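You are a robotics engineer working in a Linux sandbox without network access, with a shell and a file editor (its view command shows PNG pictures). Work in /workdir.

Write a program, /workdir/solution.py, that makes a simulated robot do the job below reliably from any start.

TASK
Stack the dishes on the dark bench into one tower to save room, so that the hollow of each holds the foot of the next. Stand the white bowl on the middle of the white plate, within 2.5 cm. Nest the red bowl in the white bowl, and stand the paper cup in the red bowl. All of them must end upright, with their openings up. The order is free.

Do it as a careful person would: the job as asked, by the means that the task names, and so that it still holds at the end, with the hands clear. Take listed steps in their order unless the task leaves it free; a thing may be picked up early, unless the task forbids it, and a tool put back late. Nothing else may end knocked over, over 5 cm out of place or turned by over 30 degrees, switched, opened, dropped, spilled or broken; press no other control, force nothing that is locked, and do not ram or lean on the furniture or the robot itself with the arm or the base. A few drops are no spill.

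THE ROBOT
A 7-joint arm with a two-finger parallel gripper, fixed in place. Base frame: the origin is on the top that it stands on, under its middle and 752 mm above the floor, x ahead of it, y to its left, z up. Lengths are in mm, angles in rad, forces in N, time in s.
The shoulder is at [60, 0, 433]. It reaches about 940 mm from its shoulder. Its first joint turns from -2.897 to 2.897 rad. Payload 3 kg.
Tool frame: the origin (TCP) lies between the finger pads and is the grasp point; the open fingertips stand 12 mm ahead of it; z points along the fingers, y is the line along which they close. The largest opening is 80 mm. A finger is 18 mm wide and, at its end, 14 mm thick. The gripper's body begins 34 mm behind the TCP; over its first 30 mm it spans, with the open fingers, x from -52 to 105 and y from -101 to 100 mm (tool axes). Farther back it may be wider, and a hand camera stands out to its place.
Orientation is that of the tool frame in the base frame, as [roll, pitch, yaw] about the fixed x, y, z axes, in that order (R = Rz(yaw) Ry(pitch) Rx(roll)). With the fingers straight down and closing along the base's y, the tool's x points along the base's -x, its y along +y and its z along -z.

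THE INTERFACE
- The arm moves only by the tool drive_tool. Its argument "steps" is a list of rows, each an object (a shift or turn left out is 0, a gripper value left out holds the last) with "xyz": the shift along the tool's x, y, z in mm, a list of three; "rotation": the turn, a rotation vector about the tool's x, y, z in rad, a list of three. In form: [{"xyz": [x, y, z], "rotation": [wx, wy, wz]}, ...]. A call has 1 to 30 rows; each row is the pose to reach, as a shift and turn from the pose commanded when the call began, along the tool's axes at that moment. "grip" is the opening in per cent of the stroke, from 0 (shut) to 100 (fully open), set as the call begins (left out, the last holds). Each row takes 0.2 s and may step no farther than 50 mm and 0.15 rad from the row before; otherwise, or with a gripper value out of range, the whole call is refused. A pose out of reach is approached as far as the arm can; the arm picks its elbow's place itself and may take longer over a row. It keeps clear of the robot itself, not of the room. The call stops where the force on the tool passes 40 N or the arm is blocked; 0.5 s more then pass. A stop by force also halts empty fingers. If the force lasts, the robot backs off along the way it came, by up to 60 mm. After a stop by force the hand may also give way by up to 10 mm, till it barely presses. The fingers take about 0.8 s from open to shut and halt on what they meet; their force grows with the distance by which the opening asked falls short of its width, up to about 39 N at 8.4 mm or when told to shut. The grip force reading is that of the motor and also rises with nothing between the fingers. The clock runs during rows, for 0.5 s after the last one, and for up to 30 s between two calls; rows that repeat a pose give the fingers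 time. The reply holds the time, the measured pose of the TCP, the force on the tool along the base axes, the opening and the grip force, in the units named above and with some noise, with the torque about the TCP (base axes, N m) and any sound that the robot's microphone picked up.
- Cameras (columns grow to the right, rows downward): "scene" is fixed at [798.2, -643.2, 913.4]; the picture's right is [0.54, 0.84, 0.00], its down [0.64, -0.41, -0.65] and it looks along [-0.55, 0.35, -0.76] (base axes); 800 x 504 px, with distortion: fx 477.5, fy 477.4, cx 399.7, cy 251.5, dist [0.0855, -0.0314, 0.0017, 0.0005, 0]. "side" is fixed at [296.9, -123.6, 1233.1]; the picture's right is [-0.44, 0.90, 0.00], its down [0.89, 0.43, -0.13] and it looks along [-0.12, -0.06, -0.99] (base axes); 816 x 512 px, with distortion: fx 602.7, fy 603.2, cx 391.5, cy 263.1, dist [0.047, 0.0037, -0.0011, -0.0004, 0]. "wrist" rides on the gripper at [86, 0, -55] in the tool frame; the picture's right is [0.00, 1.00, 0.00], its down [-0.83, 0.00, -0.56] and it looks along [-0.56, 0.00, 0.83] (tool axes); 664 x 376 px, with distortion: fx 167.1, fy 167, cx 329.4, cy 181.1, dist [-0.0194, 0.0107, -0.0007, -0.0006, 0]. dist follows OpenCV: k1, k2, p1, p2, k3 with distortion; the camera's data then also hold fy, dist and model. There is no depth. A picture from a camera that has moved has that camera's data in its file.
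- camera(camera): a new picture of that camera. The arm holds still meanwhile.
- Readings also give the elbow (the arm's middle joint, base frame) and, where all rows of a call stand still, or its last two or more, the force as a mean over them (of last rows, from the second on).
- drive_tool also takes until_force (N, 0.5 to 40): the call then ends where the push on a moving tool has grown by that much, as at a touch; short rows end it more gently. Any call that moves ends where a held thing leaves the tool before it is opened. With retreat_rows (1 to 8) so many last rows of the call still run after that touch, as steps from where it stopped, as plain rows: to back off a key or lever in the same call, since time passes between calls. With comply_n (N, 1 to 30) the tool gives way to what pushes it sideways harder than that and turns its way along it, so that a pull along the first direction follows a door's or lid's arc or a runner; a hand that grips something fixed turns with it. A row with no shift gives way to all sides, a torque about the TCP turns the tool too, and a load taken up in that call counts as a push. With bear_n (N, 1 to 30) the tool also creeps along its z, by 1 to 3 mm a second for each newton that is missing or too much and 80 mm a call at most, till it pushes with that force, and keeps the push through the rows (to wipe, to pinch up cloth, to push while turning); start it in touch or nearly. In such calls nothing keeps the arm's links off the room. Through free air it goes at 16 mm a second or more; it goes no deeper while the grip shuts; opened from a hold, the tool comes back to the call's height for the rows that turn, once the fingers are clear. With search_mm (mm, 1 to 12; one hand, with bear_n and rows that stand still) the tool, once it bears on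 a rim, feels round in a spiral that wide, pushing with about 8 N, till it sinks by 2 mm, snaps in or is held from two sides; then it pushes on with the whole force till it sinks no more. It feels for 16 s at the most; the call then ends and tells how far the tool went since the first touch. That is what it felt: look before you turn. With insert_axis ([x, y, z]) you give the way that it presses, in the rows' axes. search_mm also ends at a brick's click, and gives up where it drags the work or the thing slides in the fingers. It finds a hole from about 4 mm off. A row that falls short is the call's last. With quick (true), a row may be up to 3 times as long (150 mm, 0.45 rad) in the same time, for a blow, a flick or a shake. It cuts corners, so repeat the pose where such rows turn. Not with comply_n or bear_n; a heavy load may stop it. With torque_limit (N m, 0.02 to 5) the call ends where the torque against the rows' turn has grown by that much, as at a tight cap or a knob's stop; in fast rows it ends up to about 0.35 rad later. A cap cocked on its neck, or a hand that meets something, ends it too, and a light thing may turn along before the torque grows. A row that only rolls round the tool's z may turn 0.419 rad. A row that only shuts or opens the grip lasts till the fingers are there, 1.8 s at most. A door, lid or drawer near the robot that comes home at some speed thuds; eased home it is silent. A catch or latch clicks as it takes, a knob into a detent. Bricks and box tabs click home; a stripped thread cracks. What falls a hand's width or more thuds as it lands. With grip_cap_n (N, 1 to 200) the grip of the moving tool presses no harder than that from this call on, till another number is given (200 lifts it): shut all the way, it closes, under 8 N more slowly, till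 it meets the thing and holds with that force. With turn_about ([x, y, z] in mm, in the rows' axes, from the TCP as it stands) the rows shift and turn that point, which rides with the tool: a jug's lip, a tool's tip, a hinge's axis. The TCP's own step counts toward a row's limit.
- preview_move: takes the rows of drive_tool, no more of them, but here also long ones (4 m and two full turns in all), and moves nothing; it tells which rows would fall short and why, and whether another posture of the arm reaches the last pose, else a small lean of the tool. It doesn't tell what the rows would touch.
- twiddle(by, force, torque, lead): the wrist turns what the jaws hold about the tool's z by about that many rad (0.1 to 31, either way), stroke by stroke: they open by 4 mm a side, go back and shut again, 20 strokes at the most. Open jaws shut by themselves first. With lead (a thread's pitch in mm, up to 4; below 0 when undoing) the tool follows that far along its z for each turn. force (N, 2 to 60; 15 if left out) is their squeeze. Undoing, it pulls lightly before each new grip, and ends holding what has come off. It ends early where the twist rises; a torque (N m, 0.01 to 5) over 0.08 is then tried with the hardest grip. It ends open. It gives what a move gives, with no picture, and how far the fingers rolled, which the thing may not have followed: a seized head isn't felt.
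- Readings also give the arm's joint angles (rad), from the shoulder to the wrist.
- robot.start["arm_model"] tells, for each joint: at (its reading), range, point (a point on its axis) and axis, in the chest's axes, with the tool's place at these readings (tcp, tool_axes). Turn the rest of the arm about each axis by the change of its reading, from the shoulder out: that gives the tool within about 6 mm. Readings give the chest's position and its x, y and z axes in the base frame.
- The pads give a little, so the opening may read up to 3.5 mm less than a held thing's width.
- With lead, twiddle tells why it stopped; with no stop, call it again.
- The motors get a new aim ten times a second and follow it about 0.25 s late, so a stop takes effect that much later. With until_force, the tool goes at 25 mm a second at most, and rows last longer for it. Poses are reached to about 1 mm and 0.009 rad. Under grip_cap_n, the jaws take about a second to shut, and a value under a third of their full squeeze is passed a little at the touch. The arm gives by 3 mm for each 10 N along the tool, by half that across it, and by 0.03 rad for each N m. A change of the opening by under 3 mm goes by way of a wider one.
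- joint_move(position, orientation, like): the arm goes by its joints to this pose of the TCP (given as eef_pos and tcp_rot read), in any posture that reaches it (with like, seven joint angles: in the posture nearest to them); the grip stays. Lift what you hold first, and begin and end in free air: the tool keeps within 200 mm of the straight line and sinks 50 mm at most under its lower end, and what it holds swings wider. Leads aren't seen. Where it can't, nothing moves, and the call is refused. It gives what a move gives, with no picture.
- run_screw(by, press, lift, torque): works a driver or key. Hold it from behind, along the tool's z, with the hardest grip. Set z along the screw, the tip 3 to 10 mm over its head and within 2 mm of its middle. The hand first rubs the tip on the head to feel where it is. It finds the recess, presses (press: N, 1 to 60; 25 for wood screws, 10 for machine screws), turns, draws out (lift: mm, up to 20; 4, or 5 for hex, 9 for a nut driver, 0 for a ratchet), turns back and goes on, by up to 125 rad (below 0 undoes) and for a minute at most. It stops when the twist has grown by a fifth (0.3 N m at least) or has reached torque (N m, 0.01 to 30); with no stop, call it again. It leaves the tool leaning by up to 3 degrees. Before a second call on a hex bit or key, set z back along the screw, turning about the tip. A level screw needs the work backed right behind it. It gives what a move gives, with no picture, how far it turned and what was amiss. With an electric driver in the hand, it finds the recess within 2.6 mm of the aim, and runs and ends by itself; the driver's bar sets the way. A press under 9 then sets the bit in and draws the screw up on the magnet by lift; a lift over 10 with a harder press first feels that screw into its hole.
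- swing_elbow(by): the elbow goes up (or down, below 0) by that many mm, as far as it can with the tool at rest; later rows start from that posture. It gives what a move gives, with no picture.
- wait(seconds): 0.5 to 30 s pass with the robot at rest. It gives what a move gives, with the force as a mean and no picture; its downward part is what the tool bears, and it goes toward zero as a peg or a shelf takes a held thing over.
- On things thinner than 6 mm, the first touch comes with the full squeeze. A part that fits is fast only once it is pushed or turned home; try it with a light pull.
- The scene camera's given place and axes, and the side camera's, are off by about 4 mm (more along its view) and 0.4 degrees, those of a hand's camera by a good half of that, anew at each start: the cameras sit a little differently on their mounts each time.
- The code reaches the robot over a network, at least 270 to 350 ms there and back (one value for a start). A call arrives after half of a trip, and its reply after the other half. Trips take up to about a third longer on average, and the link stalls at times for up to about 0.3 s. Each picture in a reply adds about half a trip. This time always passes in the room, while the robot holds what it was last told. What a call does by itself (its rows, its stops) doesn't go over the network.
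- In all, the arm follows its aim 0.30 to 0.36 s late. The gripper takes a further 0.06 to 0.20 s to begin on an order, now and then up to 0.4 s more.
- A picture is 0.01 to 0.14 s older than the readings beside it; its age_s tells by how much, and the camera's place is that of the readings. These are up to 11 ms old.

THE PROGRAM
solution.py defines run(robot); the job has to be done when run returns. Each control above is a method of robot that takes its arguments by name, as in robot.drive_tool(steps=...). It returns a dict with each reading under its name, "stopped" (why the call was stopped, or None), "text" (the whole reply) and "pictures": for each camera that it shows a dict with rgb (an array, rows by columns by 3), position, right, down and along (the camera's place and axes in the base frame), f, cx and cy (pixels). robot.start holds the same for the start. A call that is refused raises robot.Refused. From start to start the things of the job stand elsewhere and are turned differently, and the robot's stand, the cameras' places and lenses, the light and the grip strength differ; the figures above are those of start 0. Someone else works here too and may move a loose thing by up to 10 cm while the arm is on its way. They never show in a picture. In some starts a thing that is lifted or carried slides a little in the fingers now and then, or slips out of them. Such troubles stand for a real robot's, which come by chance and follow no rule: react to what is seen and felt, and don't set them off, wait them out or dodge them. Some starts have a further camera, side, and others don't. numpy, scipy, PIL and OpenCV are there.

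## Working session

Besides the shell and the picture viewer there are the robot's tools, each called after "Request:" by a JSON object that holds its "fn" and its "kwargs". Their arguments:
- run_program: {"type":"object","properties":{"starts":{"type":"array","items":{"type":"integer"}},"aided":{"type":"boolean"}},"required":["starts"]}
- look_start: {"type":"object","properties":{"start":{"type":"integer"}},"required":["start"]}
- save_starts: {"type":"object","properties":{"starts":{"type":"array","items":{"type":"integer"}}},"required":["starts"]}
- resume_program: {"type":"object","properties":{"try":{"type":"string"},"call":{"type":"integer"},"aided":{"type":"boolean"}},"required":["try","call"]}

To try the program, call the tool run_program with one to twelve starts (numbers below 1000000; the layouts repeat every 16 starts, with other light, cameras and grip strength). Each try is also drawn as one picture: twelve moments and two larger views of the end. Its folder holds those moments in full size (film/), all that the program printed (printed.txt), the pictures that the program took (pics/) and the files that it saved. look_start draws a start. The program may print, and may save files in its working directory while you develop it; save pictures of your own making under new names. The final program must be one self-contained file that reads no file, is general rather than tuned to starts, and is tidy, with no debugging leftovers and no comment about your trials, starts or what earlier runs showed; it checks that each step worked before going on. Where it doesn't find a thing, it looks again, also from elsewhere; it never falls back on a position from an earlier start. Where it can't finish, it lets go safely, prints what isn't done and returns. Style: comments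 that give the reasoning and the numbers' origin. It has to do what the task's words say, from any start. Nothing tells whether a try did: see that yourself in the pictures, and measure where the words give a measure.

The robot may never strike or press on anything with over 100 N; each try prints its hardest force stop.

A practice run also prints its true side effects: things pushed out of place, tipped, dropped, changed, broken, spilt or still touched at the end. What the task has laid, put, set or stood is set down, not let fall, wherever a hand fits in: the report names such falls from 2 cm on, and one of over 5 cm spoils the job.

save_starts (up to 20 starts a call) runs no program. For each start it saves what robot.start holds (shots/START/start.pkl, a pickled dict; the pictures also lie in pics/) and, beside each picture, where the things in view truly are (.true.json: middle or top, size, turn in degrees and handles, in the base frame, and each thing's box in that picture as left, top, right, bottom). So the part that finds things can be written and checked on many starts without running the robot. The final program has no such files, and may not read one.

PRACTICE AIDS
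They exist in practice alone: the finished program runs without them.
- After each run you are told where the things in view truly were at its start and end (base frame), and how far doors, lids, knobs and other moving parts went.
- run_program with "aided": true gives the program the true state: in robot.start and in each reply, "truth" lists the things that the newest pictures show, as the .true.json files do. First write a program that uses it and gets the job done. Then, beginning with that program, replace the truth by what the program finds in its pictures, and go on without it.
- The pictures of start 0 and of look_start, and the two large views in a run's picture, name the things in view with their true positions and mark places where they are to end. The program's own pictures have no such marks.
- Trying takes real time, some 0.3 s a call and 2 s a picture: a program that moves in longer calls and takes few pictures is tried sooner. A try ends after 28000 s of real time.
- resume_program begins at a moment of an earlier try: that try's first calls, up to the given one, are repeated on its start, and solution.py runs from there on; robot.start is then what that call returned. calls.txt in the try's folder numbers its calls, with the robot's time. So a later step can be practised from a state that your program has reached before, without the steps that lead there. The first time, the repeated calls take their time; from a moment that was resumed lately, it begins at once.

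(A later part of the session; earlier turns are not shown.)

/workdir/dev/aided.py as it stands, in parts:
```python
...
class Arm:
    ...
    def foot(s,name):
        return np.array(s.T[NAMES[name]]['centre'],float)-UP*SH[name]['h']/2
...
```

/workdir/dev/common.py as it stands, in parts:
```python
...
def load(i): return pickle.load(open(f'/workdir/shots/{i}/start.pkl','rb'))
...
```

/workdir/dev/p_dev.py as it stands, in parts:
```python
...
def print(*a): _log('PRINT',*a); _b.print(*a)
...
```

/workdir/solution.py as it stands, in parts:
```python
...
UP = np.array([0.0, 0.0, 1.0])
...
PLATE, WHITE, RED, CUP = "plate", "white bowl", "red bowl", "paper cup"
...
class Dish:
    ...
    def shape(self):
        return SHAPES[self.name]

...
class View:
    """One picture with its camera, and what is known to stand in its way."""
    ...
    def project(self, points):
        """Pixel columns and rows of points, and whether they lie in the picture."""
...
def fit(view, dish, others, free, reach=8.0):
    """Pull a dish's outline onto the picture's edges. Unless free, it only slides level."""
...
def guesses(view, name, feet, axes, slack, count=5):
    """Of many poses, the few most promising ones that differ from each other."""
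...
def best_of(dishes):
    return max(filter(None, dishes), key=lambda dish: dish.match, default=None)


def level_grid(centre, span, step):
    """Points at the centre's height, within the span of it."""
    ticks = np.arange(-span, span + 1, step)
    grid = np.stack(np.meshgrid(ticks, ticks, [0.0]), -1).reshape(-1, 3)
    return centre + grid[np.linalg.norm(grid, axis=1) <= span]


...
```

View /workdir/runs/047_start64000/film.png

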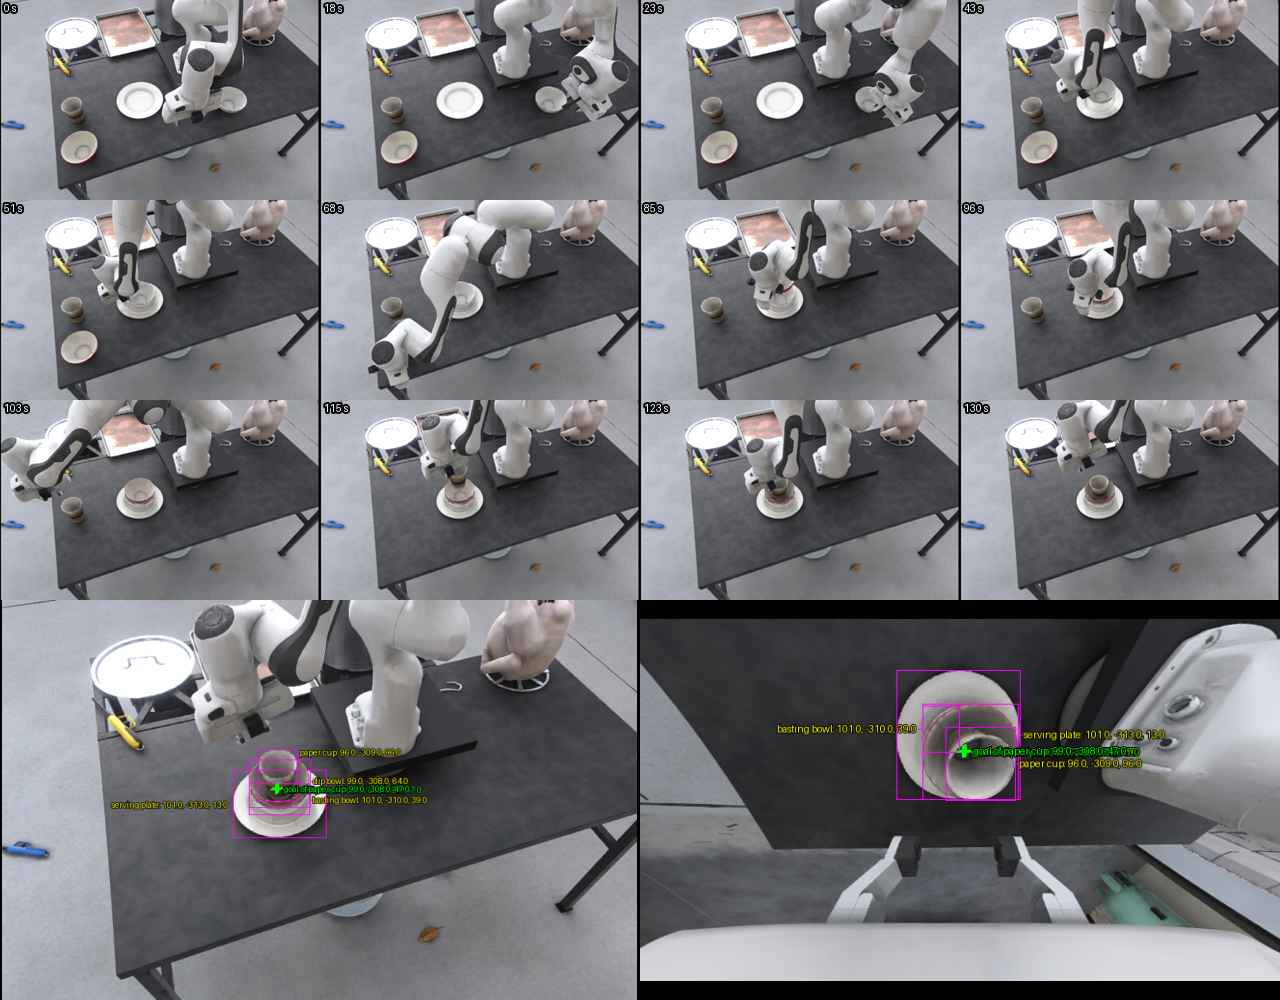

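View /workdir/runs/047_start720007/film.png

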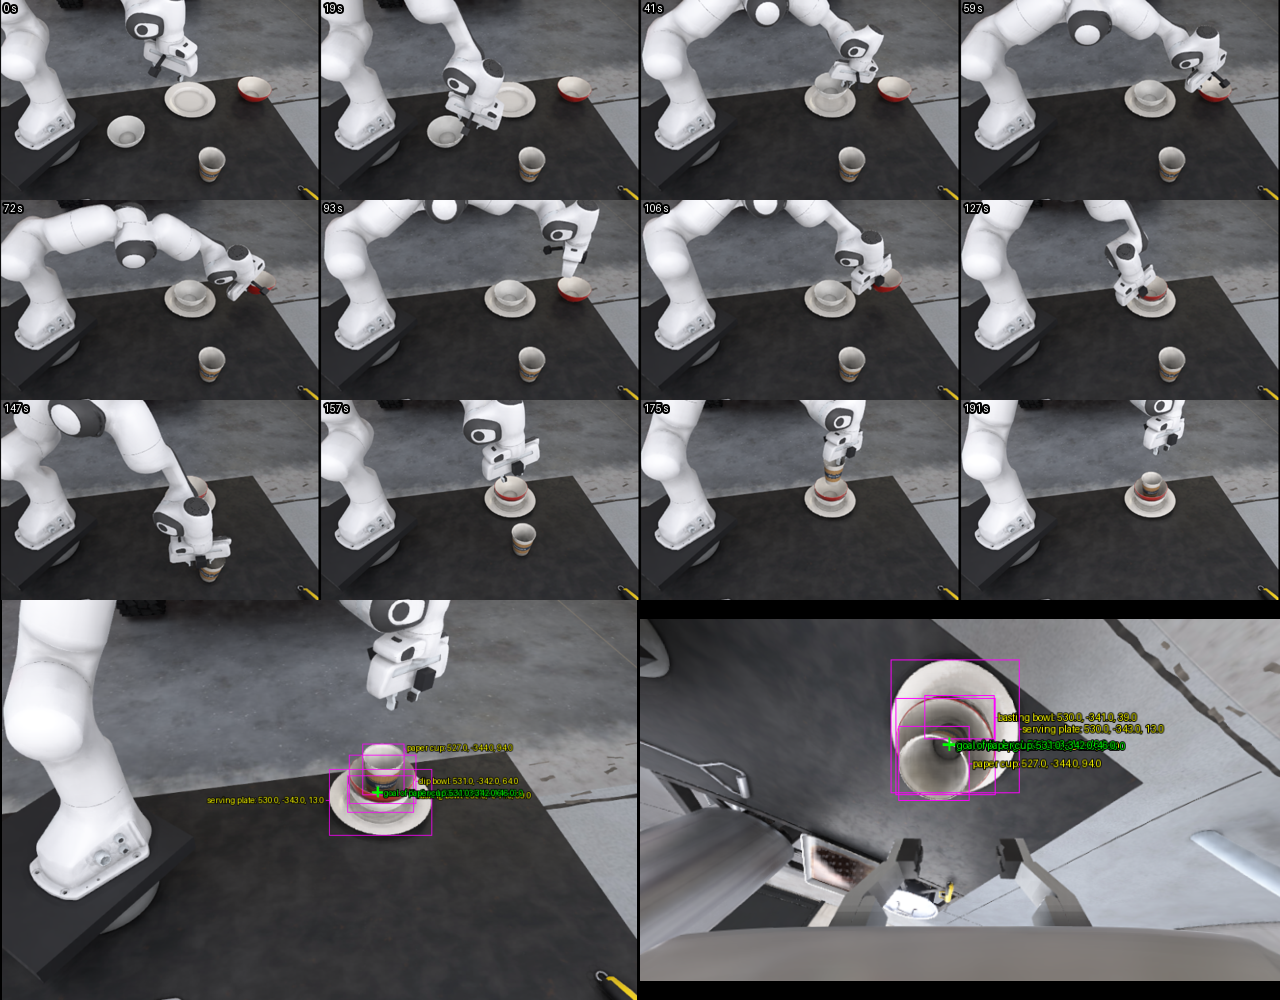

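```bash
cd /workdir && md5sum solution.py runs/047_start64000/solution.py runs/046_start500/solution.py | cut -c1-32 | uniq -c; cat > dev/t17.py <<'EOF'
import sys,glob,json,numpy as np
sys.path.insert(0,'.')
from solution import *
from PIL import Image
S=Image.new('RGB',(6*200,4*170)); out=[]
for i,d in enumerate(sorted(glob.glob('runs/04[67]_*'))):
    f=sorted(glob.glob(d+'/pics/*_wrist.png'))[-1]; c=json.load(open(f[:-3]+'json')); c['rgb']=np.array(Image.open(f).convert('RGB'))
    v=View(c,np.array([[0,0,-999,1.]]),True)
    grid=level_grid(v.eye*[1,1,0]+38*UP,220,5)
    cup=best_of(fit(v,g,[],True) for g in guesses(v,CUP,grid,UP,4.0))
    out.append('%s:%.0f(m%.2f)'%(d.split('start')[1],np.degrees(cup.tilt),cup.match))
    fl=sorted(glob.glob(d+'/film/*'))[-1]; m=Image.open(fl).convert('RGB'); sc=json.load(open(d+'/pics/000_scene.json')); sc['rgb']=np.array(Image.open(d+'/pics/000_scene.png').convert('RGB'))
    u,w,_=View(sc,np.zeros((1,4)),False).project(cup.foot[None]+30*UP); k=m.size[0]/sc['rgb'].shape[1]; u,w=float(u[0])*k,float(w[0])*k
    S.paste(m.crop((int(u-70),int(w-65),int(u+70),int(w+54))).resize((200,170),Image.LANCZOS),((i%6)*200,(i//6)*170))
S.save('dev/s.png'); print(' '.join(out))
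EOF
python dev/t17.py; rm -rf __pycache__
```

```text
      3 b6a42f62467920c71f2d1ec7d3081ae7
500:1(m0.76) 501:1(m0.76) 502:1(m0.76) 503:1(m0.79) 504:1(m0.75) 505:1(m0.73) 506:1(m0.80) 507:1(m0.81) 508:0(m0.75) 509:1(m0.77) 510:1(m0.78) 511:2(m0.84) 128001:0(m0.79) 240002:0(m0.76) 352003:1(m0.78) 480008:1(m0.77) 512011:2(m0.77) 64000:4(m0.87) 640014:0(m0.74) 720007:1(m0.78) 800012:0(m0.77) 880010:1(m0.75) 960005:1(m0.77) 999986:0(m0.76)
```

View /workdir/dev/s.png

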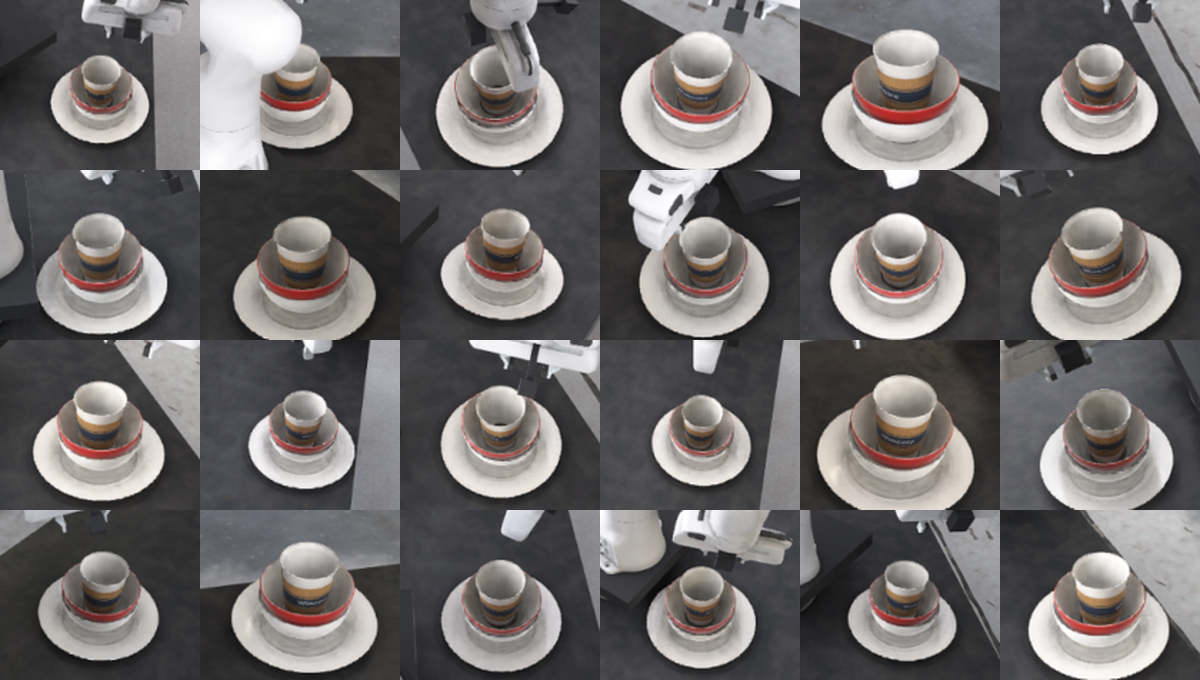

